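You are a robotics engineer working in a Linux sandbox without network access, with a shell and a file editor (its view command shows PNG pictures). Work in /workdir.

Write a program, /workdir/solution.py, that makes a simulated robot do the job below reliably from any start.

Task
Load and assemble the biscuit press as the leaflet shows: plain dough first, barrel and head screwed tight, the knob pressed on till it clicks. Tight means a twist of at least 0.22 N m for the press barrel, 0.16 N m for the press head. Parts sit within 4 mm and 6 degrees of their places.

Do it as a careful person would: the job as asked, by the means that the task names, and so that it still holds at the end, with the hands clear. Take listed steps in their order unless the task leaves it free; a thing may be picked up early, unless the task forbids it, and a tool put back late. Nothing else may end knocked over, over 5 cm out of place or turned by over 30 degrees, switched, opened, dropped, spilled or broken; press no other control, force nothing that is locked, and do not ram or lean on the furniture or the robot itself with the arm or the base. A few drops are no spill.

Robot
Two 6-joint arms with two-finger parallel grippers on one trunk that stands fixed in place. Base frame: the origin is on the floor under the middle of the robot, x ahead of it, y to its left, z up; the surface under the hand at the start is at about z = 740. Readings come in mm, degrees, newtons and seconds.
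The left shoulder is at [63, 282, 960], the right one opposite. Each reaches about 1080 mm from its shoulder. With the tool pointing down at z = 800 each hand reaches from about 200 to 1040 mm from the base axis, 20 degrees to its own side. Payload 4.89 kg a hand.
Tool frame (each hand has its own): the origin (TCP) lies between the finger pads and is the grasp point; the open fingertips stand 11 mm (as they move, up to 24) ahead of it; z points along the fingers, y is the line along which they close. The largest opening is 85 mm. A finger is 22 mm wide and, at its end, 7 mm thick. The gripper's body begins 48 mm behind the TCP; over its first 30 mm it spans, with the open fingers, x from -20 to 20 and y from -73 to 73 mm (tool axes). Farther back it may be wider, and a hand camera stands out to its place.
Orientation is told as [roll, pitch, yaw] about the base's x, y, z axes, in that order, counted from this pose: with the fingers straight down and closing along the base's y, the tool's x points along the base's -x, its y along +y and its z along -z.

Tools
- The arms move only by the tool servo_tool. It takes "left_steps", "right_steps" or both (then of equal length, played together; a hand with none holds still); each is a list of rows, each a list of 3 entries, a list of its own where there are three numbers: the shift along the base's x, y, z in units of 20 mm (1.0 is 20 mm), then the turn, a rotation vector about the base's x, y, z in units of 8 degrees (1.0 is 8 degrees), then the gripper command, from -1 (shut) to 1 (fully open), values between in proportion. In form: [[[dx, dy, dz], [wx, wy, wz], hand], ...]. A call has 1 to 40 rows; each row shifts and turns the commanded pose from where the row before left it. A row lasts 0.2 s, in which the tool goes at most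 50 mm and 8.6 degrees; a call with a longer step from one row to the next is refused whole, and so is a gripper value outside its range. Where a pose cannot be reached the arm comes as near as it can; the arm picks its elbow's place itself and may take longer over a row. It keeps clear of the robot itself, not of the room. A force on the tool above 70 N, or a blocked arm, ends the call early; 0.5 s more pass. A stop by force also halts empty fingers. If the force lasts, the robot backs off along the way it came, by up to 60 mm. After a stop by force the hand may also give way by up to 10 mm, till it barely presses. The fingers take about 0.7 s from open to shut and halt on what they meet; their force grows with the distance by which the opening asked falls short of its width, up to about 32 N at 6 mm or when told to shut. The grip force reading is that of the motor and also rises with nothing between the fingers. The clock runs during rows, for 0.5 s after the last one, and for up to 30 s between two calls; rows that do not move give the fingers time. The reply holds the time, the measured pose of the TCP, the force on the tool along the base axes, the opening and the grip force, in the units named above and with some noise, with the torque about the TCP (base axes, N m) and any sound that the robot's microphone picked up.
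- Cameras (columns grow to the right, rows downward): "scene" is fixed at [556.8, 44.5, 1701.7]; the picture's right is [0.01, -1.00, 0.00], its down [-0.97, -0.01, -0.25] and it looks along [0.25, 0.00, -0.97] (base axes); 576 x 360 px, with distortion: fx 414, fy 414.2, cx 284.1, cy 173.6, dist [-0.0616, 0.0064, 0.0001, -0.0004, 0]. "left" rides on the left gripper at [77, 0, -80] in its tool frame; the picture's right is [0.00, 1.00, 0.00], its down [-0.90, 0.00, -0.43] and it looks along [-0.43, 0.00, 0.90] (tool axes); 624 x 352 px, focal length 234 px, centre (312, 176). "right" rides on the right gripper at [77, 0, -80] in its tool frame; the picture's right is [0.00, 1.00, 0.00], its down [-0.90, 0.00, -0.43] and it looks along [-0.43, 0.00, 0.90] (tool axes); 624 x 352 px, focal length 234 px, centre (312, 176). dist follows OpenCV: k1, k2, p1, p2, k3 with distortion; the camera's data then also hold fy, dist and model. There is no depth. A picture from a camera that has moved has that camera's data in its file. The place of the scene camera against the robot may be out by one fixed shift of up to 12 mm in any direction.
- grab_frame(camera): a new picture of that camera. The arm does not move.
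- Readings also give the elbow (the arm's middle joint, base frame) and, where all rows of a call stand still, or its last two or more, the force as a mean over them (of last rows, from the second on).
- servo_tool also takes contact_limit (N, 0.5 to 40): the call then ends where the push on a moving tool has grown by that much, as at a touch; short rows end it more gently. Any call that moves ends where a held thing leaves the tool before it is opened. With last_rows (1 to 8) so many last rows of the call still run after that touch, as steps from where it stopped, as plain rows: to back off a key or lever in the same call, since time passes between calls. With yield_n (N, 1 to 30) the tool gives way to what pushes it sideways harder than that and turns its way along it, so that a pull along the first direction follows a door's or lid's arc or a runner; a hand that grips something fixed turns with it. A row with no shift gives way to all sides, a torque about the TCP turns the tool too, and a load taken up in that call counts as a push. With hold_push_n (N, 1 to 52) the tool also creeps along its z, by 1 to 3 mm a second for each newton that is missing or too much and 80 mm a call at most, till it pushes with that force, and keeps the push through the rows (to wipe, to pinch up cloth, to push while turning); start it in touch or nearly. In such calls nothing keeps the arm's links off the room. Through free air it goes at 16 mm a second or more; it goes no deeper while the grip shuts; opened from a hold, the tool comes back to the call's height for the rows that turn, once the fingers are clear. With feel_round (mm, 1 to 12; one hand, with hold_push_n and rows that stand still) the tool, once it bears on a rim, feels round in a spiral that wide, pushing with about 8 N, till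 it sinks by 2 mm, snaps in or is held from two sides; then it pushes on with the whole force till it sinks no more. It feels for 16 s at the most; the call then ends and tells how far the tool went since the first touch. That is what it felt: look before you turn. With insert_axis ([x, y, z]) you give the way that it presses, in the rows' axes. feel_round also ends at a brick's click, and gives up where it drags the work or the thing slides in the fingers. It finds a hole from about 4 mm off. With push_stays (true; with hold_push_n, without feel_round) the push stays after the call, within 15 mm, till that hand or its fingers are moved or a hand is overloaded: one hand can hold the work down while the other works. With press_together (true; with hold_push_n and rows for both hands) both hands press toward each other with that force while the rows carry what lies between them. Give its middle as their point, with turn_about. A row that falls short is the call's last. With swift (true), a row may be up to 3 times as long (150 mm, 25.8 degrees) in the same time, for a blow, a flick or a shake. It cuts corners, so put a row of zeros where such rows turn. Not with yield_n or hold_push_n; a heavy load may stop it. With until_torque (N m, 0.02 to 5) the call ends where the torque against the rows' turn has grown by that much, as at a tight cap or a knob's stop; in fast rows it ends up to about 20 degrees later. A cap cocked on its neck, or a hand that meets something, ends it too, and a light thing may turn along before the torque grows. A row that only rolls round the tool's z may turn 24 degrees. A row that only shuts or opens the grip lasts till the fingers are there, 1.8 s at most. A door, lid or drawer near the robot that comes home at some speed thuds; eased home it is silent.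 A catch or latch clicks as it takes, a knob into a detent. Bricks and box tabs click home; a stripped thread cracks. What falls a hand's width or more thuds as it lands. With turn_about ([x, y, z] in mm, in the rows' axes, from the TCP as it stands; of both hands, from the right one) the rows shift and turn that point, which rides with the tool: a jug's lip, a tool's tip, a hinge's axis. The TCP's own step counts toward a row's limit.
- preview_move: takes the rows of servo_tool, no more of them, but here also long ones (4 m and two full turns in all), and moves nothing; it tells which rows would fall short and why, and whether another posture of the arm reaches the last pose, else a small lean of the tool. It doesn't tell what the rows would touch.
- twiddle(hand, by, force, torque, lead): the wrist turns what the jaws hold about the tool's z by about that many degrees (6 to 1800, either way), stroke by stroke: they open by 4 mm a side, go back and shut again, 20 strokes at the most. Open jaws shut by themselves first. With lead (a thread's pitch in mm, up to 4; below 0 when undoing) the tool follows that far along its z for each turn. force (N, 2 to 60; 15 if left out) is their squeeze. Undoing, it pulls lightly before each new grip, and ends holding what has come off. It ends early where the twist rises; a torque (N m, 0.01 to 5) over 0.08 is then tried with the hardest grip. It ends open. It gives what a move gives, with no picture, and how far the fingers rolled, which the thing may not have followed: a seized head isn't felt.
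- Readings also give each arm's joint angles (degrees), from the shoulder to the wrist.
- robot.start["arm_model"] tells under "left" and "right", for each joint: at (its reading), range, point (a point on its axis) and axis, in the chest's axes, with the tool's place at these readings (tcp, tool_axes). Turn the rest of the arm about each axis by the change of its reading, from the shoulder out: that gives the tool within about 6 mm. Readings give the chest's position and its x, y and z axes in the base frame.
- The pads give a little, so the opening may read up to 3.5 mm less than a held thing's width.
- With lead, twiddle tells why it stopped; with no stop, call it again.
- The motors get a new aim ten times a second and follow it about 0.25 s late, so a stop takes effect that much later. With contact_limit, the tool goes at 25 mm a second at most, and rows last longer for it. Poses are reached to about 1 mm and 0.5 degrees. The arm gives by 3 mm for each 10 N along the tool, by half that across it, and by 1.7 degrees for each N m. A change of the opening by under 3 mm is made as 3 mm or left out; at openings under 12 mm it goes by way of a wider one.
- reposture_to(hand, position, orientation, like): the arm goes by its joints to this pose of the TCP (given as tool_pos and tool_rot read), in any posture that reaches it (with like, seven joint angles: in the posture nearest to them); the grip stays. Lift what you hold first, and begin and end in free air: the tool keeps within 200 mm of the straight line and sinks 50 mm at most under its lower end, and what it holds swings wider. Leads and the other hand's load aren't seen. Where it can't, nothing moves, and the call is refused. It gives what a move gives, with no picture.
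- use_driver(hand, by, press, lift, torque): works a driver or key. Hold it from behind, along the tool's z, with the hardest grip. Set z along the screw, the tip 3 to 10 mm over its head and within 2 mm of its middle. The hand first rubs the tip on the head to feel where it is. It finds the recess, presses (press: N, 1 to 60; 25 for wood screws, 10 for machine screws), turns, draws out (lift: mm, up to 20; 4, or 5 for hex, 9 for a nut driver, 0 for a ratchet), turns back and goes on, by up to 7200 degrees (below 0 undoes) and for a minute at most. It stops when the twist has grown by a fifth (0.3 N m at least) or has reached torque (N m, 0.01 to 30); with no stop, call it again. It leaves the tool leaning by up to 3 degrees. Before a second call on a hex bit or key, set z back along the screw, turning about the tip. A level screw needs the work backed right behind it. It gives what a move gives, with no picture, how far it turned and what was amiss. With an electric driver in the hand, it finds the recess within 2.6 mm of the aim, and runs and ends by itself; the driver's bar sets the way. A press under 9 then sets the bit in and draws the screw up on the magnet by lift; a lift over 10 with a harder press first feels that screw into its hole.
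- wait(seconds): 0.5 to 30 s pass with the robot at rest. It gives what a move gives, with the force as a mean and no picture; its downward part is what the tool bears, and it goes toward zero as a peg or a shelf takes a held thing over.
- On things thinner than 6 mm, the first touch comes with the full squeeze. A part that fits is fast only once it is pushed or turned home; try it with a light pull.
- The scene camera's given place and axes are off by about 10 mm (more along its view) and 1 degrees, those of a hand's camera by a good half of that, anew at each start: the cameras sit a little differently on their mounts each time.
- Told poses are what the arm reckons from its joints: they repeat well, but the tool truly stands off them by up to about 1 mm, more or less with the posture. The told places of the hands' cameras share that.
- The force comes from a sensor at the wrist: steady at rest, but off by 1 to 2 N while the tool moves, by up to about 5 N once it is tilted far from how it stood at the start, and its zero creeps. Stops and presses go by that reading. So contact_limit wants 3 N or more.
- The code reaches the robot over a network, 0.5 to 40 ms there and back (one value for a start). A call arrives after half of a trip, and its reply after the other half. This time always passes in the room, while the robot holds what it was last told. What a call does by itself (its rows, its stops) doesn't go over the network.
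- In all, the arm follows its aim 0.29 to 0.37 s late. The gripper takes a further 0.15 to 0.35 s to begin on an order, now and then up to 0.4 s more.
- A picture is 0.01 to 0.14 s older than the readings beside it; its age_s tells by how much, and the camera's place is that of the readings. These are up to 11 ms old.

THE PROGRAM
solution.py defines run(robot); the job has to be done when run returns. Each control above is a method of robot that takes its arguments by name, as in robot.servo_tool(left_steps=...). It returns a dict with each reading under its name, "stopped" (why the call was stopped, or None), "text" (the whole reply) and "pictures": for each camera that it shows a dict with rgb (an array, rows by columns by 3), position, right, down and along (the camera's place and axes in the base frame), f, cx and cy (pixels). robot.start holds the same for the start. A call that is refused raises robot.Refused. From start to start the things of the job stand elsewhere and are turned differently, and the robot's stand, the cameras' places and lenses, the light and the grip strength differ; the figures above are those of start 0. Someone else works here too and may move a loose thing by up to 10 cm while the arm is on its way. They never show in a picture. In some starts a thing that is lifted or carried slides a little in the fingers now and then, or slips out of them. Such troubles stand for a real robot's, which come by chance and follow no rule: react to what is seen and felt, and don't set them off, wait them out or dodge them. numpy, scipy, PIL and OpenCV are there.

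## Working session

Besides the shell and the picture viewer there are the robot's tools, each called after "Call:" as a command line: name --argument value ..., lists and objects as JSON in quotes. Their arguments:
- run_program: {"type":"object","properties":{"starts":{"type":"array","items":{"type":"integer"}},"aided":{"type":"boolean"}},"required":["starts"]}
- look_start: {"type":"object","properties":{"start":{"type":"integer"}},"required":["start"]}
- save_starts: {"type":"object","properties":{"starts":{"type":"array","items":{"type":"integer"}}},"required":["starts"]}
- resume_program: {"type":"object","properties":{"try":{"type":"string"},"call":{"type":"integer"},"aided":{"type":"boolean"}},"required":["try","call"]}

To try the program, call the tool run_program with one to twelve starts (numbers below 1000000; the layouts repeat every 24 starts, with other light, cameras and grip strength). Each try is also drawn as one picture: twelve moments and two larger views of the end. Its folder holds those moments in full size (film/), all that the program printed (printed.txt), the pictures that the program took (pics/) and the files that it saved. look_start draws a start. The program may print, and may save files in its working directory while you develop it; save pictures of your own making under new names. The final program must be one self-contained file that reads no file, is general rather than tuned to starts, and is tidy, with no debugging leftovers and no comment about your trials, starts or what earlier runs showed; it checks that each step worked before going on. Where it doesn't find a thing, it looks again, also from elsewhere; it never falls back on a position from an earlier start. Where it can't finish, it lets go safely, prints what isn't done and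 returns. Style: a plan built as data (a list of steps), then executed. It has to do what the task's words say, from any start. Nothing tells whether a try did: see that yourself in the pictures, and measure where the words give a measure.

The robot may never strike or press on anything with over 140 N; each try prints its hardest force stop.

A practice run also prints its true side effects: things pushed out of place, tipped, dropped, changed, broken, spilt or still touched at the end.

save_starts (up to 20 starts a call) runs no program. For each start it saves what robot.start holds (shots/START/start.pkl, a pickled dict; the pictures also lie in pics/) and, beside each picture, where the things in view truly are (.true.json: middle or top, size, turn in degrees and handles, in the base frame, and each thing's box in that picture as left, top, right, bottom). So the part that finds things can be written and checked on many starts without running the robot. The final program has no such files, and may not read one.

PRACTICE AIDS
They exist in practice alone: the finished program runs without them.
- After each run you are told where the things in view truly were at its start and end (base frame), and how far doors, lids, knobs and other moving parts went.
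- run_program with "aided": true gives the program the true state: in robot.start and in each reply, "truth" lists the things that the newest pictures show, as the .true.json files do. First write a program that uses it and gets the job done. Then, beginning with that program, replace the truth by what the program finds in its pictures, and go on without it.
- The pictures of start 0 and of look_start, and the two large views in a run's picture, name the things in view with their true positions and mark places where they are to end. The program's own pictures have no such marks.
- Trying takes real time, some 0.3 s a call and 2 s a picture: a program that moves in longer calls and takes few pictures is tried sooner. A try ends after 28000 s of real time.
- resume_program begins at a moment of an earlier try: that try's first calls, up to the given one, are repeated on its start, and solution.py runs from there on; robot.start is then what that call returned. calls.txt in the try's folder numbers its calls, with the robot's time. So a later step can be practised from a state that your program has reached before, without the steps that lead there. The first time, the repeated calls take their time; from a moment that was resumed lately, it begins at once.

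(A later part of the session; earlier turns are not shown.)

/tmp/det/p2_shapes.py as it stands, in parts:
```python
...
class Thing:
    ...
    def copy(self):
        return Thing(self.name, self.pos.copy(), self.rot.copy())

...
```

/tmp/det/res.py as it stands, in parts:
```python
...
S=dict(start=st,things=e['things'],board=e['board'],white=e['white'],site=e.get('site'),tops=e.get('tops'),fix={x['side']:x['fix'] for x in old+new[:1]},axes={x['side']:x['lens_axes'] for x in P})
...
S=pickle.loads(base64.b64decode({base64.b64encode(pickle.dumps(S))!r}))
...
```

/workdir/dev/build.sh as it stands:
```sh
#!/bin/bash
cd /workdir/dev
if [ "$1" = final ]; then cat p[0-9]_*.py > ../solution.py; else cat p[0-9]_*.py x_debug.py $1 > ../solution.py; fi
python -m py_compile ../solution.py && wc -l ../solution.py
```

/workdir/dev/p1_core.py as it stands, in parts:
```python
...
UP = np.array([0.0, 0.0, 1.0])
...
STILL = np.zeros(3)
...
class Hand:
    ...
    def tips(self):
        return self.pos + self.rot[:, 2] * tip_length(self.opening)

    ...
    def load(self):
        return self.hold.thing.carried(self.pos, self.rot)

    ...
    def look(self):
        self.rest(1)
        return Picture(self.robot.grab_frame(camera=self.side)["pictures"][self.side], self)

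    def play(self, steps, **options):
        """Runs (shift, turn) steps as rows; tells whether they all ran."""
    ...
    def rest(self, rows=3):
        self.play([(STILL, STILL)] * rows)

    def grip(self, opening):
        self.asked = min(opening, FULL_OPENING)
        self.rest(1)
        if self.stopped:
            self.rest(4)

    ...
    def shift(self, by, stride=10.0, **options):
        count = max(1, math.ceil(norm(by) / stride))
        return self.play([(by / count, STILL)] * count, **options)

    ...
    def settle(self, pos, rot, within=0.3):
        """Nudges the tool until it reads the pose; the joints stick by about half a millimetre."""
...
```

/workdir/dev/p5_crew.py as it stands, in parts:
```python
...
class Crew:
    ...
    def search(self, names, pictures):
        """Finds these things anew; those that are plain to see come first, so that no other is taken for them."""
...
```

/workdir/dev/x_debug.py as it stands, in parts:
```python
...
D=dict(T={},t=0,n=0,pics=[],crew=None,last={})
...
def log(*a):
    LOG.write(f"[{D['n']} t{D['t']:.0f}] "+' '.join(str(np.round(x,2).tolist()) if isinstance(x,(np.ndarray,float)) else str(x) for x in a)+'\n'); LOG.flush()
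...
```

```bash
cd /workdir && sed -n '/^class Hand/,$p' dev/p1_core.py
```

```text
class Hand:
    """One arm with its gripper and camera; turns poses into rows."""

    def __init__(self, robot, side):
        self.robot, self.side = robot, side
        self.sign = 1 if side == "left" else -1
        self.kin = Kinematics(robot.start, side)
        self.sounds = []
        self.take(robot.start)
        camera = robot.start["pictures"][side]
        self.lens_axes = np.array([camera["right"], camera["down"], camera["along"]]) @ self.rot
        self.lens_fix = np.zeros(6)  # shift and turn of the true camera against the told one
        self.lens_trust = np.diag(1 / LENS_SPREAD)
        self.asked = min(self.opening, FULL_OPENING)
        self.hold = None

    def take(self, reply):
        get = lambda name: np.array(reply[f"{self.side}_{name}"], float)
        self.pos, self.force, self.torque = get("tool_pos"), get("contact_force"), get("torque")
        self.rot = Rotation.from_euler("xyz", get("tool_rot"), degrees=True).as_matrix() @ FINGERS_DOWN
        self.opening, self.squeeze = float(get("gripper_width")), float(get("grasp_force"))
        self.stopped = reply.get("stopped") or ""
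        self.sounds += [line[6:].strip() for line in reply["text"].splitlines() if line.startswith("heard:")]

    @property
    def tips(self):
        return self.pos + self.rot[:, 2] * tip_length(self.opening)

    @property
    def load(self):
        return self.hold.thing.carried(self.pos, self.rot)

    def distance(self, points):
        """Distance from points to this gripper and its wrist."""
        blocks, local = hand_blocks(self.opening), ((points - self.pos) @ self.rot)[..., None, :]
        to_blocks = norm(np.maximum(np.maximum(blocks[:, 0] - local, local - blocks[:, 1]), 0)).min(-1)
        to_links = norm(points[..., None, :] - self.kin.solve(self.pos, self.rot)[1]).min(-1) - LINK_RADIUS
        return np.minimum(to_blocks, to_links)

    def look(self):
        self.rest(1)
        return Picture(self.robot.grab_frame(camera=self.side)["pictures"][self.side], self)

    def play(self, steps, **options):
        """Runs (shift, turn) steps as rows; tells whether they all ran."""
        grip = float(np.clip(self.asked / FULL_OPENING * 2 - 1, -1, 1))
        rows = [[(np.asarray(shift) / 20).tolist(), (np.asarray(spin) / 8).tolist(), grip] for shift, spin in steps]
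        for first in range(0, len(rows), 40):
            self.take(self.robot.servo_tool(**{self.side + "_steps": rows[first:first + 40]}, **options))
            if self.stopped:
                return False
        return True

    def rest(self, rows=3):
        self.play([(STILL, STILL)] * rows)

    def grip(self, opening):
        self.asked = min(opening, FULL_OPENING)
        self.rest(1)
        if self.stopped:
            self.rest(4)

    def cradle(self, width):
        """Closes on a soft thing in small steps, and no further than it takes to carry it."""
        for final in width - np.array([3.9, 4.7, 5.5]):
            for opening in (final + 6.6, final + 3.3, final):
                self.grip(opening)
            squeezes = []
            for _ in range(10):
                self.rest(1)
                squeezes.append(self.squeeze)
            if np.mean(squeezes[2:]) > GENTLE_SQUEEZE:
                return

    def shift(self, by, stride=10.0, **options):
        count = max(1, math.ceil(norm(by) / stride))
        return self.play([(by / count, STILL)] * count, **options)

    def roll(self, by, stride=22.0, **options):
        """Turns about the tool's own axis, counterclockwise as seen from behind the hand."""
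        count = max(1, math.ceil(abs(by) / stride))
        return self.play([(STILL, -self.rot[:, 2] * by / count)] * count, **options)

    def room_to_roll(self, direction):
        angles = np.arange(5.0, 360.0, 5.0)
        slack = self.kin.slack(self.pos, turn(np.outer(angles, -direction * self.rot[:, 2])) @ self.rot)
        return angles[np.argmax(slack < 2)] - 5

    def route(self, start, goal, stride=25.0):
        """Poses along a straight line, turning the way round that the wrist allows, or None."""
        (pos0, rot0), (pos1, rot1) = start, goal
        (yaw0, tilt0), (yaw1, tilt1) = yaw_and_tilt(rot0), yaw_and_tilt(rot1)
        short = (yaw1 - yaw0 + 180) % 360 - 180
        for spin in (short, short - math.copysign(360, short)):
            count = max(1, math.ceil(max(norm(pos1 - pos0) / stride, (abs(spin) + norm(tilt1 - tilt0)) / 8.3)))
            share = np.arange(count + 1)[:, None] / count
            pos = pos0 + share * (pos1 - pos0)
            rot = turn(tilt0 + share * (tilt1 - tilt0)) @ upright(yaw0 + share[:, 0] * spin)
            joints = self.kin.solve(pos, rot)[0]
            inside = (joints > self.kin.low - 4) & (joints < self.kin.high + 3)
            if inside[1:].all() and np.abs(np.diff(joints, axis=0)).max() < 45:
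                return pos, rot
        return None

    def go(self, pos, rot, stride=25.0):
        """Moves straight through free air."""
        for _ in range(12):
            path = self.route((self.pos, self.rot), (pos, rot), stride)
            if path is None:
                raise Trouble(f"the {self.side} hand cannot reach {np.round(pos)}")
            turns = turn_vector(path[1][1:] @ path[1][:-1].transpose(0, 2, 1))
            if self.play(zip(np.diff(path[0], axis=0), turns)):
                if norm(pos - self.pos) < 2.5 and norm(turn_vector(rot @ self.rot.T)) < 2:
                    return
            elif "left the tool" not in self.stopped:
                raise Trouble(f"the {self.side} hand met something on its way")
            self.check_hold()
        raise Trouble(f"the {self.side} hand does not get to {np.round(pos)}")

    def check_hold(self):
        """The jaws close when a rigid part leaves them."""
        if self.hold and not self.hold.part.soft and abs(self.opening - self.hold.width) > 4:
            self.lose_hold()

    def lose_hold(self):
        name, self.hold = self.hold.thing.name, None
        raise Trouble(f"the {name} is not between the fingers")

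    def settle(self, pos, rot, within=0.3):
        """Nudges the tool until it reads the pose; the joints stick by about half a millimetre."""
        self.go(pos, rot, stride=10)
        for _ in range(8):
            miss, askew = pos - self.pos, turn_vector(rot @ self.rot.T)
            if norm(miss[:2]) < within and abs(miss[2]) < 0.7 and norm(askew) < 0.6:
                break
            self.play([(0.6 * miss, 0.4 * askew)])

    def feel(self, by, limit=4.0, stride=2.0):
        """Shifts until the tool bears on something; returns how much of the way is left."""
        way, goal, idle = unit(by), self.pos + by, self.force
        left = norm(by)
        for _ in range(12):
            if self.shift(way * left, stride, contact_limit=limit):
                break
            self.check_hold()
            lost_touch = "left the tool" in self.stopped
            self.rest()
            before, left = left, (goal - self.pos) @ way
            if left < 0.5 or (idle - self.force) @ way > 0.6 * limit or (before - left < 0.7 and not lost_touch):
                break
        return (goal - self.pos) @ way
10-rows that ONLY roll may be 24deg. 
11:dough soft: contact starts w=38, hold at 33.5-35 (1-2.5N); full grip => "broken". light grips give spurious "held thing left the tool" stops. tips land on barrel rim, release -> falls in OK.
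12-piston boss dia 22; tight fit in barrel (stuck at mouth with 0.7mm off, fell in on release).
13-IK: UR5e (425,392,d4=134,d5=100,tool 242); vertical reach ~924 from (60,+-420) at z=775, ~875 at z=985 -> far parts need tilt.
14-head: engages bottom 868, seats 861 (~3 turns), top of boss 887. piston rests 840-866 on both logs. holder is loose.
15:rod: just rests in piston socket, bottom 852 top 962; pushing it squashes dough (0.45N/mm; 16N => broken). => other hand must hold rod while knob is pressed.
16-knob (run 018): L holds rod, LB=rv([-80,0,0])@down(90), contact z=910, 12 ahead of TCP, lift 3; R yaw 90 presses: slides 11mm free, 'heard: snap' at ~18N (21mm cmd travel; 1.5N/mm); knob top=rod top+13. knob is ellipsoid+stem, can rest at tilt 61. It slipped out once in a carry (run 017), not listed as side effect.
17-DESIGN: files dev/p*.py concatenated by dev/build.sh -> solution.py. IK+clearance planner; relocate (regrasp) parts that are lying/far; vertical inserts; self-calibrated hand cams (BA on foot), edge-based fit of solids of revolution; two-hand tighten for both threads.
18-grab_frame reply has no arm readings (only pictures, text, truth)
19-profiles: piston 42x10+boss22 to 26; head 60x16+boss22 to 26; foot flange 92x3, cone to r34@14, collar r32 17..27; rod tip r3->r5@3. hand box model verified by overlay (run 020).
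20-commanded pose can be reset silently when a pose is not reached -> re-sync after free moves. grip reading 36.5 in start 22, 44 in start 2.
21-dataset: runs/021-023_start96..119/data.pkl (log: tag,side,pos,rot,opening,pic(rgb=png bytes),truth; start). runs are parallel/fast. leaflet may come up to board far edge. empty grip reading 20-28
--
```

```bash
cd /workdir && grep -h "cradle" runs/05[3-7]_*/log.txt | wc -l; for d in runs/05[5-7]_*; do echo -n "$d: "; grep -h "cradle" $d/log.txt | awk '{printf "%s/%s/%s(n%s) ", $4,$5,$6,substr($1,2)}'; echo; done; ls runs/057_start12; sed -n 385,442p runs/057_start12/calls.txt | cut -c1-200 | head -30
```

```text
23
runs/055_start7: 
runs/056_start16: 36.7/35.5/1.5(n538) 
runs/057_start0: 35.9/35.1/1.9(n367) 36.7/36.6/0.7(n419) 
runs/057_start102: 36.7/37.7/1.6(n590) 35.1/35.7/0.7(n662) 
runs/057_start104: 
runs/057_start12: 35.1/35.1/0.4(n436) 35.1/33.6/1.4(n615) 35.1/36.5/0.1(n731) 35.1/35.1/0.1(n846) 35.1/35.1/0.1(n961) 35.1/35.1/0.0(n1083) 35.1/35.1/0.1(n1200) 
runs/057_start15: 35.1/35.2/1.4(n820) 36.7/36.8/0.9(n883) 35.9/35.8/1.0(n984) 
runs/057_start16: 35.9/36.0/1.6(n344) 36.7/36.5/1.5(n390) 
runs/057_start19: 36.7/37.2/1.5(n301) 35.9/36.0/1.4(n371) 
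runs/057_start20: 
runs/057_start22: 36.7/35.2/1.7(n479) 36.7/35.5/1.5(n531) 
runs/057_start8: 36.7/36.8/0.6(n462) 36.7/37.2/1.6(n519) 
calls.txt
film
film.png
log.txt
pics
pics.pkl
printed.txt
solution.py
start.pkl
385 577.1 s servo_tool
386 577.1 s grab_frame
387 578.3 s servo_tool
388 580.8 s servo_tool
389 581.7 s servo_tool
390 582.6 s servo_tool
391 583.5 s servo_tool
392 584.4 s servo_tool
393 585.3 s servo_tool
394 586.2 s servo_tool
395 587.1 s servo_tool
396 588.0 s servo_tool
397 588.9 s servo_tool
398 590.2 s servo_tool
399 591.8 s servo_tool
400 593.4 s servo_tool
401 593.9 s servo_tool
402 594.8 s servo_tool
403 595.7 s servo_tool
404 596.6 s servo_tool
405 597.5 s servo_tool
406 598.4 s servo_tool
407 599.2 s servo_tool
408 600.1 s servo_tool
409 601.0 s servo_tool
410 602.0 s servo_tool
411 603.2 s servo_tool
412 604.8 s servo_tool
413 606.4 s servo_tool
414 607.3 s servo_tool
```

```bash
cd /workdir && cat dev/res.py | cut -c1-220; cat runs/057_start12/printed.txt | tail -22 | cut -c1-250; python3 - <<'E'
import pickle
for r in ('057_start12','057_start0','057_start22'):
    P=pickle.load(open(f'runs/{r}/pics.pkl','rb'))
    seen=None
    for k,p in enumerate(P):
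        o=p['truth'].get('plain dough log')
        if o and (o.get('size')!=seen): seen=o.get('size'); print(r,k,p['n'],{a:b for a,b in o.items() if a not in('name','box')})
E
```

```text
"""res.py RUN call step [extra.py]: builds solution.py so that it goes on at PLAN[step] from a resumed call (hands empty)."""
import sys,pickle,glob,base64,os,subprocess
run,call,step=sys.argv[1],int(sys.argv[2]),int(sys.argv[3])
d=f'/workdir/runs/{run}'; P=[e for e in pickle.load(open(d+'/pics.pkl','rb'))]
old=[e for e in P if e['n']<=call]; new=[e for e in P if e['n']>call]
st=pickle.load(open(d+'/start.pkl' if os.path.exists(d+'/start.pkl') else f"/workdir/shots/{run.split('start')[1]}/start.pkl",'rb'))
st['pictures']={k:{**p,'rgb':None} for k,p in st['pictures'].items()}; st.pop('truth',None)
e=(new+old[-1:])[0]
S=dict(start=st,things=e['things'],board=e['board'],white=e['white'],site=e.get('site'),tops=e.get('tops'),fix={x['side']:x['fix'] for x in old+new[:1]},axes={x['side']:x['lens_axes'] for x in P})
open('/workdir/dev/x_res.py','w').write(f'''
import base64
S=pickle.loads(base64.b64decode({base64.b64encode(pickle.dumps(S))!r}))
def resumed(robot):
    now=robot.start; robot=Spy(robot); robot.start=S['start']; c=Crew(robot); D['n']={call}
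    pickle.dump(S['start'],open('start.pkl','wb'))
    for h in c.hands: h.take(now); h.asked=h.opening; h.lens_fix=S['fix'][h.side]
    c.scene=Scene(Thing('board',*S['board'])); c.scene.white=S['white']; c.scene.things={{k:Thing(k,*v) for k,v in S['things'].items()}}
    c.site=S['site']; c.scene.tops=S['tops'] or c.scene.tops; c.fitted=list(dict.fromkeys(s.part for s in PLAN[1:{step}])); c.restack()
    return c
def go(c):
    for s in PLAN[{step}:{step}+{os.environ.get("STEPS",99)}]:
        if not carry_out(c,s): break
        print('done',s.words)
def run(robot):
    try: go(resumed(robot))
    except Exception: log(traceback.format_exc()); print(traceback.format_exc()[-600:])
    finally: pickle.dump(D['pics'],open('pics.pkl','wb'))
'''+(open(sys.argv[4]).read() if len(sys.argv)>4 else ''))
subprocess.run(['/workdir/dev/build.sh','x_res.py'])
done: stand the foot within reach
done: lay the disc in the foot
done: screw the barrel on
barrel tightened with 0.35 N m
done: tighten the barrel
load the plain dough: the plain is not between the fingers
load the plain dough: the plain is no longer where it was seen
load the plain dough: the plain is not between the fingers
load the plain dough: the plain is not between the fingers
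load the plain dough: the plain is not between the fingers
load the plain dough: the plain is not between the fingers
load the plain dough: the plain is not between the fingers
load the plain dough: the plain is not between the fingers
NOT DONE: load the plain dough
NOT DONE: load the cocoa dough
NOT DONE: put the piston in
NOT DONE: screw the head on
NOT DONE: tighten the head
NOT DONE: put the rod in
NOT DONE: press the knob on
057_start12 0 6 {'centre': [970.0, 71.0, 769.0], 'size': [41.0, 41.0, 35.0], 'yaw': -71.0, 'tilt': 0, 'foot_top_z': [752.0, 787.0]}
057_start0 0 6 {'centre': [930.0, 83.0, 769.0], 'size': [41.0, 41.0, 35.0], 'yaw': -39.0, 'tilt': 0, 'foot_top_z': [752.0, 787.0]}
057_start22 0 6 {'centre': [957.0, 292.0, 769.0], 'size': [41.0, 41.0, 35.0], 'yaw': -93.0, 'tilt': 0, 'foot_top_z': [752.0, 787.0]}
```

```bash
cd /workdir && cat > /tmp/e1.py <<'E'
def go(c):
    h=c.hands[0]; print(h.pos,h.opening)
    for final in 40.6 - np.array([3.9, 4.7, 5.5]):
        out=[]
        for opening in (final + 6.6, final + 3.3, final):
            t=D['t']; h.grip(opening); out.append(f'{opening:.1f}>{h.opening}/{h.squeeze}({D["t"]-t:.1f})')
        for _ in range(10):
            h.rest(1); out.append(f'{h.opening}/{h.squeeze}')
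        print(*out, h.force)
    p=h.look()
E
python3 dev/res.py 057_start12 397 4 /tmp/e1.py
```

```text
1938 ../solution.py
```

Call:
resume_program --try "057_start12" --call 397 --aided true

```text
start 12: the program ran to its end; ended at 632 s after 42 calls; force stops 0; side effects: press plain is still touched; picture: runs/058_start12/film.png
truly, at the start (base frame, mm): biscuit press foot middle [853.0, 38.0, 765.0], turned -92.0 degrees; star disc middle [901.0, 267.0, 793.0], turned -92.0 degrees; plain dough log middle [970.0, 71.0, 769.0], turned -71.0 degrees; cocoa dough log middle [772.0, -76.0, 769.0], turned -132.0 degrees; press piston middle [729.0, -156.0, 765.0], turned -141.0 degrees; press rod middle [898.0, 197.0, 813.0], turned -92.0 degrees; press barrel middle [817.0, 150.0, 802.0], turned -92.0 degrees; press head middle [727.0, 61.0, 765.0], turned -88.0 degrees; press knob middle [908.0, -244.0, 752.0], turned -98.0 degrees
truly, at the end (base frame, mm): biscuit press foot middle [753.0, 28.0, 765.0], turned -92.0 degrees; plain dough log middle [970.0, 71.0, 769.0], turned -71.0 degrees; cocoa dough log middle [772.0, -76.0, 769.0], turned -132.0 degrees; press piston middle [729.0, -156.0, 765.0], turned -141.0 degrees; press rod middle [898.0, 197.0, 813.0], turned -92.0 degrees; press barrel middle [753.0, 28.0, 820.0], turned 50.0 degrees; press head middle [736.0, 222.0, 765.0], turned -88.0 degrees; press knob middle [908.0, -244.0, 752.0], turned -98.0 degrees; green prep board middle [854.0, 78.0, 746.0], turned -92.0 degrees; beech holder middle [900.0, 237.0, 772.0], turned -92.0 degrees; biscuit press leaflet middle [1160.0, 91.0, 873.0], turned -95.0 degrees
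truly, parts that move: door turns from 0 (shut) to 100 (open) degrees: 0 at the start, 0 to 0 on the way, 0 at the end
[965.7  72.2 792.4] 57.2
43.3>43.1/0.1(590.2) 40.0>40.1/0.1(1.6) 36.7>37.2/0.0(3.3) 37.2/0.0 37.2/0.1 37.2/0.0 37.2/0.1 37.2/0.1 37.2/0.1 37.2/0.1 37.2/0.1 37.2/0.0 37.2/0.1 [-0.8  0.3  0.4]
42.5>43.1/0.0(1.3) 39.2>39.1/0.2(1.6) 35.9>36.5/0.3(1.5) 36.5/0.8 36.5/0.7 36.5/0.4 36.5/0.6 36.5/0.5 36.5/0.8 36.5/0.2 36.5/0.6 36.5/1.1 36.5/0.6 [-0.7  0.4  0.2]
41.7>42.4/0.0(1.1) 38.4>38.4/0.0(1.6) 35.1>35.5/0.1(1.6) 35.5/0.6 35.5/0.9 35.5/0.6 35.5/0.3 35.5/0.8 35.5/0.5 35.5/0.7 35.5/0.4 35.5/1.1 35.5/0.7 [-0.5  0.4  0.3]
```

```bash
cd /workdir && python3 - <<'E'
import glob,re
for f in sorted(glob.glob('runs/05[67]_*/log.txt')+glob.glob('runs/047_*/log.txt')):
    out=[];cur=None
    for l in open(f):
        m=re.search(r'\] pick (\w+) (\w+) .* slant (\d+) lean (\S+)',l)
        if m: cur=m.groups()
        m=re.search(r'picked w (\S+)',l)
        if m and cur[0] in('barrel','head','foot','piston'): out.append(f'{cur[0][:3]}{cur[1][0].upper()}{m[1]}')
        m=re.search(r'cradle (\S+) (\S+) (\S+)',l)
        if m and len(out)<14: out.append(f'[{cur[0][:2]}{cur[1][0].upper()} lean{float(cur[3]):.0f} {m[1]}/{m[2]}/{m[3]}]')
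    print(f[5:16],*dict.fromkeys(out))
E
grep -n "plain\|cocoa" dev/p2_shapes.py | cut -c1-220; grep -n -A6 "def tip_length\|def hand_blocks" dev/p1_core.py; grep -n GENTLE dev/p1_core.py
```

```text
047_start0/ barL48.5 barL48.8
047_start1/ fooR64.0 barL48.8 pisR20.8 heaR58.8
047_start12 heaL60.0 fooL64.0
047_start16 fooR63.6 barL48.7
047_start19 fooR64.1 barL48.7
047_start20
047_start22 fooL64.0 barL48.8 pisR20.8
047_start4/ barL48.8 fooL64.0 barL48.4 pisR22.0 heaR59.6
047_start5/ fooR63.6 barR48.5 barL48.8 pisR21.9 heaR60.0
047_start6/ barR48.3 fooL63.5 barR48.6 pisR20.9 heaL59.7
047_start8/ heaL59.2 fooL64.0 barL48.4
047_start9/ fooR64.1 barL48.8 pisR21.2 heaL59.9
056_start16 [coR lean1 36.7/35.5/1.5]
057_start0/ barL48.5 [plL lean8 35.9/35.1/1.9] [coR lean0 36.7/36.6/0.7] pisR21.1 heaR59.9 heaR59.6
057_start10 barR48.3 fooL63.9 barR49.0 [plL lean0 36.7/37.7/1.6] [coL lean0 35.1/35.7/0.7] pisR21.1 heaL59.5
057_start10 heaL59.3 fooL63.8 barL48.3 barL48.6
057_start12 heaL60.0 fooL64.0 barL48.8 [plL lean16 35.1/35.1/0.4] [plL lean8 35.1/33.6/1.4] [plL lean8 35.1/36.5/0.1] [plL lean8 35.1/35.1/0.1] [plL lean8 35.1/35.1/0.0]
057_start15 barR48.6 fooR64.0 fooR63.7 barR48.3 [plL lean0 35.1/35.2/1.4] [coR lean16 36.7/36.8/0.9] [coR lean16 35.9/35.8/1.0] pisR21.8 heaR59.2
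057_start16 fooL63.6 barL48.7 [plR lean0 35.9/36.0/1.6] [coR lean45 36.7/36.5/1.5]
057_start19 fooR64.1 barL48.7 [plL lean0 36.7/37.2/1.5] [coL lean16 35.9/36.0/1.4] pisR20.9 pisR21.1 heaR59.5
057_start20 fooR63.6 barL48.3 barR48.3 barR48.1
057_start22 fooL63.1 barL48.8 [plL lean8 36.7/35.2/1.7] [coL lean8 36.7/35.5/1.5] pisR22.1 heaR59.5
057_start8/ heaL59.2 fooL64.0 barL48.4 barL48.8 [plL lean0 36.7/36.8/0.6] [coR lean0 36.7/37.2/1.6] pisR21.1
83:    "plain": Shape("yellow", DOUGH),
84:    "cocoa": Shape("brown", DOUGH),
91:def tip_length(opening):
92-    """How far the fingertips stand ahead of the TCP; they swing forward as they close."""
93-    return math.sqrt(57.5 ** 2 - (opening / 2 - 5.5) ** 2) - 33.0
94-
95-
96:def hand_blocks(opening):
97-    """The gripper with its camera as boxes in the tool frame: (low corner, high corner)."""
98-    tip, half = tip_length(opening), opening / 2
99-    knuckle = 58 + 15 * opening / FULL_OPENING
100-    side = [((-11, half, tip - 14), (11, half + 8, tip)),
101-            ((-11, half, tip - 30), (11, half + 15, tip - 14)),
102-            ((-14, half, tip - 56), (14, half + 26, tip - 30)),
87:GENTLE_SQUEEZE = 0.85  # enough to carry a log of dough
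247:            if np.mean(squeezes[2:]) > GENTLE_SQUEEZE:
```

```bash
cd /workdir && grep -n "^DOUGH" dev/p2_shapes.py; cat > /tmp/e1.py <<'E'
def go(c):
    h=c.hands[0]; p0,r0=h.pos.copy(),h.rot.copy()
    h.grip(50)
    for dz in (0,-3,-6,3):
        h.settle(p0+dz*UP,r0)
        for final in (38.5,37.5,36.7,35.9):
            out=[]
            for opening in (final + 6.6, final + 3.3, final): h.grip(opening)
            W=[];F=[]
            for _ in range(8):
                h.rest(1); W.append(h.opening);F.append(h.squeeze)
            h.rest(6)
            print(dz,final,sorted(set(W)),np.round(np.mean(F),2),max(F),h.force)
            if np.mean(F)>1.3: break
        h.grip(50)
    p=h.look()
E
python3 dev/res.py 057_start12 397 4 /tmp/e1.py
```

```text
77:DOUGH = [(0, 0), (18.4, 0), (19.4, 1), (20, 9), (20, 26), (19.4, 34), (18.4, 35), (0, 35)]
1944 ../solution.py
```

Call:
resume_program --try "057_start12" --call 397 --aided true

```text
start 12: the program ran to its end; ended at 823 s after 211 calls; force stops 0; side effects: none; picture: runs/059_start12/film.png
truly, at the start (base frame, mm): biscuit press foot middle [853.0, 38.0, 765.0], turned -92.0 degrees; star disc middle [901.0, 267.0, 793.0], turned -92.0 degrees; plain dough log middle [970.0, 71.0, 769.0], turned -71.0 degrees; cocoa dough log middle [772.0, -76.0, 769.0], turned -132.0 degrees; press piston middle [729.0, -156.0, 765.0], turned -141.0 degrees; press rod middle [898.0, 197.0, 813.0], turned -92.0 degrees; press barrel middle [817.0, 150.0, 802.0], turned -92.0 degrees; press head middle [727.0, 61.0, 765.0], turned -88.0 degrees; press knob middle [908.0, -244.0, 752.0], turned -98.0 degrees
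truly, at the end (base frame, mm): biscuit press foot middle [753.0, 28.0, 765.0], turned -92.0 degrees; plain dough log middle [970.0, 71.0, 769.0], turned -71.0 degrees; cocoa dough log middle [772.0, -76.0, 769.0], turned -132.0 degrees; press piston middle [729.0, -156.0, 765.0], turned -141.0 degrees; press rod middle [898.0, 197.0, 813.0], turned -92.0 degrees; press barrel middle [753.0, 28.0, 820.0], turned 50.0 degrees; press head middle [736.0, 222.0, 765.0], turned -88.0 degrees; press knob middle [908.0, -244.0, 752.0], turned -98.0 degrees; green prep board middle [854.0, 78.0, 746.0], turned -92.0 degrees; beech holder middle [900.0, 237.0, 772.0], turned -92.0 degrees; biscuit press leaflet middle [1160.0, 91.0, 873.0], turned -95.0 degrees
0 38.5 [38.4] 0.64 1.2 [-0.8  0.5  0. ]
0 37.5 [37.6] 0.66 1.0 [-1.   0.6  0.2]
0 36.7 [36.9] 0.73 1.3 [-1.2  0.5  0.4]
0 35.9 [35.9] 1.12 1.8 [-1.1  0.3  0.4]
-3 38.5 [38.8] 0.08 0.2 [-0.3  0.4  0.2]
-3 37.5 [35.9] 1.18 1.6 [-0.6  0.5  0.7]
-3 36.7 [37.2] 0.74 1.3 [-0.5  0.4  0.6]
-3 35.9 [36.5] 0.98 1.7 [-0.2  0.5  0.5]
-6 38.5 [38.4] 0.65 1.1 [-0.5  0.5  0.3]
-6 37.5 [37.6] 0.51 1.3 [-0.5  0.5  0.6]
-6 36.7 [36.9, 37.2] 0.75 1.0 [-0.8  0.8  0.8]
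-6 35.9 [35.5] 1.69 2.2 [-0.8  0.8  1.3]
3 38.5 [38.4] 0.08 0.2 [-0.7  0.5 -0.4]
3 37.5 [37.6] 0.6 0.9 [-0.7  0.6  0. ]
3 36.7 [36.9] 0.82 1.5 [-0.6  0.6  0.1]
3 35.9 [35.9] 0.81 1.7 [-0.5  0.3  0.3]
```

```bash
cd /workdir && cat > /tmp/e1.py <<'E'
def go(c):
    h=c.hands[0]; p0,r0=h.pos.copy(),h.rot.copy()
    for final,dy in ((36.5,0),(35.5,0),(34.5,0),(35.5,1.5)):
        h.grip(50)
        h.settle(p0+24*UP+dy*r0[:,1],r0)
        h.grip(final); h.rest(3); w0=h.opening; f0=h.force.copy(); out=[]
        for k in range(12):
            h.play([(-2*UP,STILL)]+[(STILL,STILL)]*3)
            out.append(f'{h.tips[2]-752:.0f}:{h.opening}/{h.squeeze}/{h.force[2]-f0[2]:.1f}')
        print(final,dy,w0,*out)
        h.shift(30*UP,stride=6); h.rest(6); p=h.look(); print('  lifted',h.opening,h.squeeze,h.force-f0,D['last'].get('plain dough log',{}).get('centre'))
        h.shift(-30*UP,stride=6); h.grip(50)
    p=h.look()
E
python3 dev/res.py 057_start12 397 4 /tmp/e1.py
```

```text
1941 ../solution.py
```

Call:
resume_program --try "057_start12" --call 397 --aided true

```text
start 12: the program ran to its end; ended at 723 s after 102 calls; force stops 0; side effects: none; picture: runs/060_start12/film.png
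truly, at the start (base frame, mm): biscuit press foot middle [853.0, 38.0, 765.0], turned -92.0 degrees; star disc middle [901.0, 267.0, 793.0], turned -92.0 degrees; plain dough log middle [970.0, 71.0, 769.0], turned -71.0 degrees; cocoa dough log middle [772.0, -76.0, 769.0], turned -132.0 degrees; press piston middle [729.0, -156.0, 765.0], turned -141.0 degrees; press rod middle [898.0, 197.0, 813.0], turned -92.0 degrees; press barrel middle [817.0, 150.0, 802.0], turned -92.0 degrees; press head middle [727.0, 61.0, 765.0], turned -88.0 degrees; press knob middle [908.0, -244.0, 752.0], turned -98.0 degrees
truly, at the end (base frame, mm): biscuit press foot middle [753.0, 28.0, 765.0], turned -92.0 degrees; plain dough log middle [973.0, 72.0, 769.0], turned -75.0 degrees; cocoa dough log middle [772.0, -76.0, 769.0], turned -132.0 degrees; press piston middle [729.0, -156.0, 765.0], turned -141.0 degrees; press rod middle [898.0, 197.0, 813.0], turned -92.0 degrees; press barrel middle [753.0, 28.0, 820.0], turned 50.0 degrees; press head middle [736.0, 222.0, 765.0], turned -88.0 degrees; press knob middle [908.0, -244.0, 752.0], turned -98.0 degrees; green prep board middle [854.0, 78.0, 746.0], turned -92.0 degrees; beech holder middle [900.0, 237.0, 772.0], turned -92.0 degrees; biscuit press leaflet middle [1160.0, 91.0, 873.0], turned -95.0 degrees
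36.5 0 35.9 40:35.9/0.0/0.5 38:35.9/0.0/0.6 36:35.9/0.0/0.5 34:35.9/0.0/0.5 32:36.5/0.1/1.1 30:36.5/1.0/0.9 29:36.5/0.2/0.9 27:36.5/0.6/0.9 25:36.5/0.7/1.1 23:36.5/1.3/1.1 20:36.5/0.2/1.1 19:36.5/0.7/1.1
  lifted 36.5 1.0 [-0.4  0.  -0.6] [970.0, 71.0, 799.0]
35.5 0 35.1 40:35.1/0.1/0.0 38:35.1/0.1/0.2 36:35.1/0.1/0.1 34:35.5/0.0/0.6 32:35.5/0.2/1.0 30:35.5/0.2/0.6 28:35.5/0.8/0.6 26:35.5/0.9/1.1 24:35.5/1.2/1.0 22:35.5/0.9/1.0 20:35.9/1.2/1.2 18:35.9/0.8/1.0
  lifted 35.9 1.1 [-0.4  0.  -0.4] [971.0, 71.0, 799.0]
34.5 0 34.8 40:34.8/0.3/0.2 38:34.8/0.1/0.5 36:34.8/0.1/0.4 34:34.8/0.1/1.1 33:35.1/0.8/2.9 30:35.1/0.9/1.3 28:35.1/1.3/1.6 27:35.1/1.0/1.6 25:35.1/1.4/1.7 23:35.1/1.6/1.6 21:35.1/1.4/2.3 19:35.1/1.5/2.4
  lifted 35.1 1.7 [-0.1  0.2 -0.5] [972.0, 71.0, 798.0]
35.5 1.5 35.9 40:35.9/0.1/-0.2 38:35.9/0.1/0.3 36:35.9/0.0/0.6 34:35.9/0.3/1.1 32:35.9/0.7/0.8 30:36.5/0.5/0.9 28:36.5/1.1/0.7 27:36.5/0.1/1.1 25:36.5/1.5/1.0 23:36.5/0.8/1.5 21:36.5/1.6/1.6 18:35.9/1.3/1.3
  lifted 35.9 0.5 [ 0.1 -0.1 -0.9] [973.0, 72.0, 799.0]
```

```bash
cd /workdir && cat > /tmp/e1.py <<'E'
def go(c):
    h=c.hands[0]; p0,r0=h.pos.copy(),h.rot.copy()
    for final,dy,deep in ((34.5,0,0),(34.5,0,5),(33.5,0,0),(34.5,2.5,0),(32.5,0,0),(36,0,0)):
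        h.grip(50)
        h.settle(p0+24*UP+dy*r0[:,1],r0)
        h.grip(final); h.rest(3); w0=h.opening; f0=h.force.copy(); out=[]
        h.shift(-4*UP)
        for k in range(7+deep//2):
            t=D['t']; h.play([(-3*UP,STILL)]+[(STILL,STILL)]*2)
            out.append(f'{h.tips[2]-752:.0f}:{h.opening}/{h.squeeze}/{h.force[2]-f0[2]:.1f}'+('!'*(D['t']-t>1.5)))
        print(final,dy,w0,*out)
        h.shift(30*UP,stride=6); h.rest(6); p=h.look(); S=[]
        for k in range(8): h.rest(1); S.append((h.opening,h.squeeze))
        print('  lifted',set(s[0] for s in S),np.mean(S,0)[1].round(1),h.force-f0,D['last'].get('plain dough log',{}).get('centre'))
        h.shift(-30*UP,stride=6); h.grip(50)
    p=h.look()
E
python3 dev/res.py 057_start12 397 4 /tmp/e1.py
```

```text
1944 ../solution.py
```

Call:
resume_program --try "057_start12" --call 397 --aided true

```text
start 12: the program ran to its end; ended at 792 s after 184 calls; force stops 0; side effects: press plain broken; picture: runs/061_start12/film.png
truly, at the start (base frame, mm): biscuit press foot middle [853.0, 38.0, 765.0], turned -92.0 degrees; star disc middle [901.0, 267.0, 793.0], turned -92.0 degrees; plain dough log middle [970.0, 71.0, 769.0], turned -71.0 degrees; cocoa dough log middle [772.0, -76.0, 769.0], turned -132.0 degrees; press piston middle [729.0, -156.0, 765.0], turned -141.0 degrees; press rod middle [898.0, 197.0, 813.0], turned -92.0 degrees; press barrel middle [817.0, 150.0, 802.0], turned -92.0 degrees; press head middle [727.0, 61.0, 765.0], turned -88.0 degrees; press knob middle [908.0, -244.0, 752.0], turned -98.0 degrees
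truly, at the end (base frame, mm): biscuit press foot middle [753.0, 28.0, 765.0], turned -92.0 degrees; plain dough log middle [974.0, 70.0, 766.0], turned -79.0 degrees; cocoa dough log middle [772.0, -76.0, 769.0], turned -132.0 degrees; press piston middle [729.0, -156.0, 765.0], turned -141.0 degrees; press rod middle [898.0, 197.0, 813.0], turned -92.0 degrees; press barrel middle [753.0, 28.0, 820.0], turned 50.0 degrees; press head middle [736.0, 222.0, 765.0], turned -88.0 degrees; press knob middle [908.0, -244.0, 752.0], turned -98.0 degrees; green prep board middle [854.0, 78.0, 746.0], turned -92.0 degrees; beech holder middle [900.0, 237.0, 772.0], turned -92.0 degrees; biscuit press leaflet middle [1160.0, 91.0, 873.0], turned -95.0 degrees
34.5 0 34.0 35:34.4/0.4/0.8 33:34.8/1.3/2.7 31:35.1/2.2/3.9 29:35.5/2.7/5.6 28:35.5/4.1/8.4 23:35.1/4.8/4.6 18:34.8/2.4/1.3
  lifted {34.8} 1.9 [-0.3  0.5 -0.4] [970.0, 71.0, 800.0]
34.5 0 34.8 35:34.8/0.1/0.2 33:35.1/1.3/2.5 31:35.5/1.4/3.6 29:35.5/1.6/5.0 25:35.5/3.7/4.4 21:35.1/2.6/2.6 18:35.1/1.7/1.5 15:35.1/1.5/2.2 12:35.1/2.5/1.8
  lifted {35.1} 1.5 [ 0.3 -0.1 -0.7] [971.0, 69.0, 799.0]
33.5 0 33.2 35:33.2/0.0/1.3 33:34.0/1.6/2.6 31:34.4/2.7/4.1 29:34.8/4.2/6.3 23:34.0/2.6/3.0 20:34.0/2.2/2.9 17:34.0/2.3/2.7
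  lifted {34.0} 2.2 [-0.3 -0.2  0.1] [973.0, 72.0, 799.0]
34.5 2.5 34.8 35:34.8/0.4/1.0 32:35.5/2.6/2.8 29:35.1/0.9/1.4 26:35.1/1.5/1.3 23:35.1/1.5/0.9 20:35.1/1.6/1.5 18:35.1/1.3/1.6
  lifted {35.1} 1.3 [-0.5  0.1 -0.8] [974.0, 74.0, 798.0]
32.5 0 31.9 35:32.5/0.8/0.9 33:32.5/0.2/2.5 31:32.5/1.2/4.3 29:32.5/0.6/6.4 27:32.5/1.0/7.7 25:32.5/0.8/9.2 23:32.9/1.6/10.4
  lifted {31.9} 0.1 [ 0.  -0.5 -0.1] [974.0, 74.0, 766.0]
36 0 36.5 35:36.5/0.1/0.6 32:36.5/0.0/0.4 29:36.5/0.3/0.8 27:36.5/0.7/2.8 25:36.5/0.7/4.2 24:36.5/0.2/6.2 22:36.9/1.1/9.0
  lifted {36.5} 0.1 [-0.5  0.1 -0.2] [974.0, 72.0, 766.0]
```

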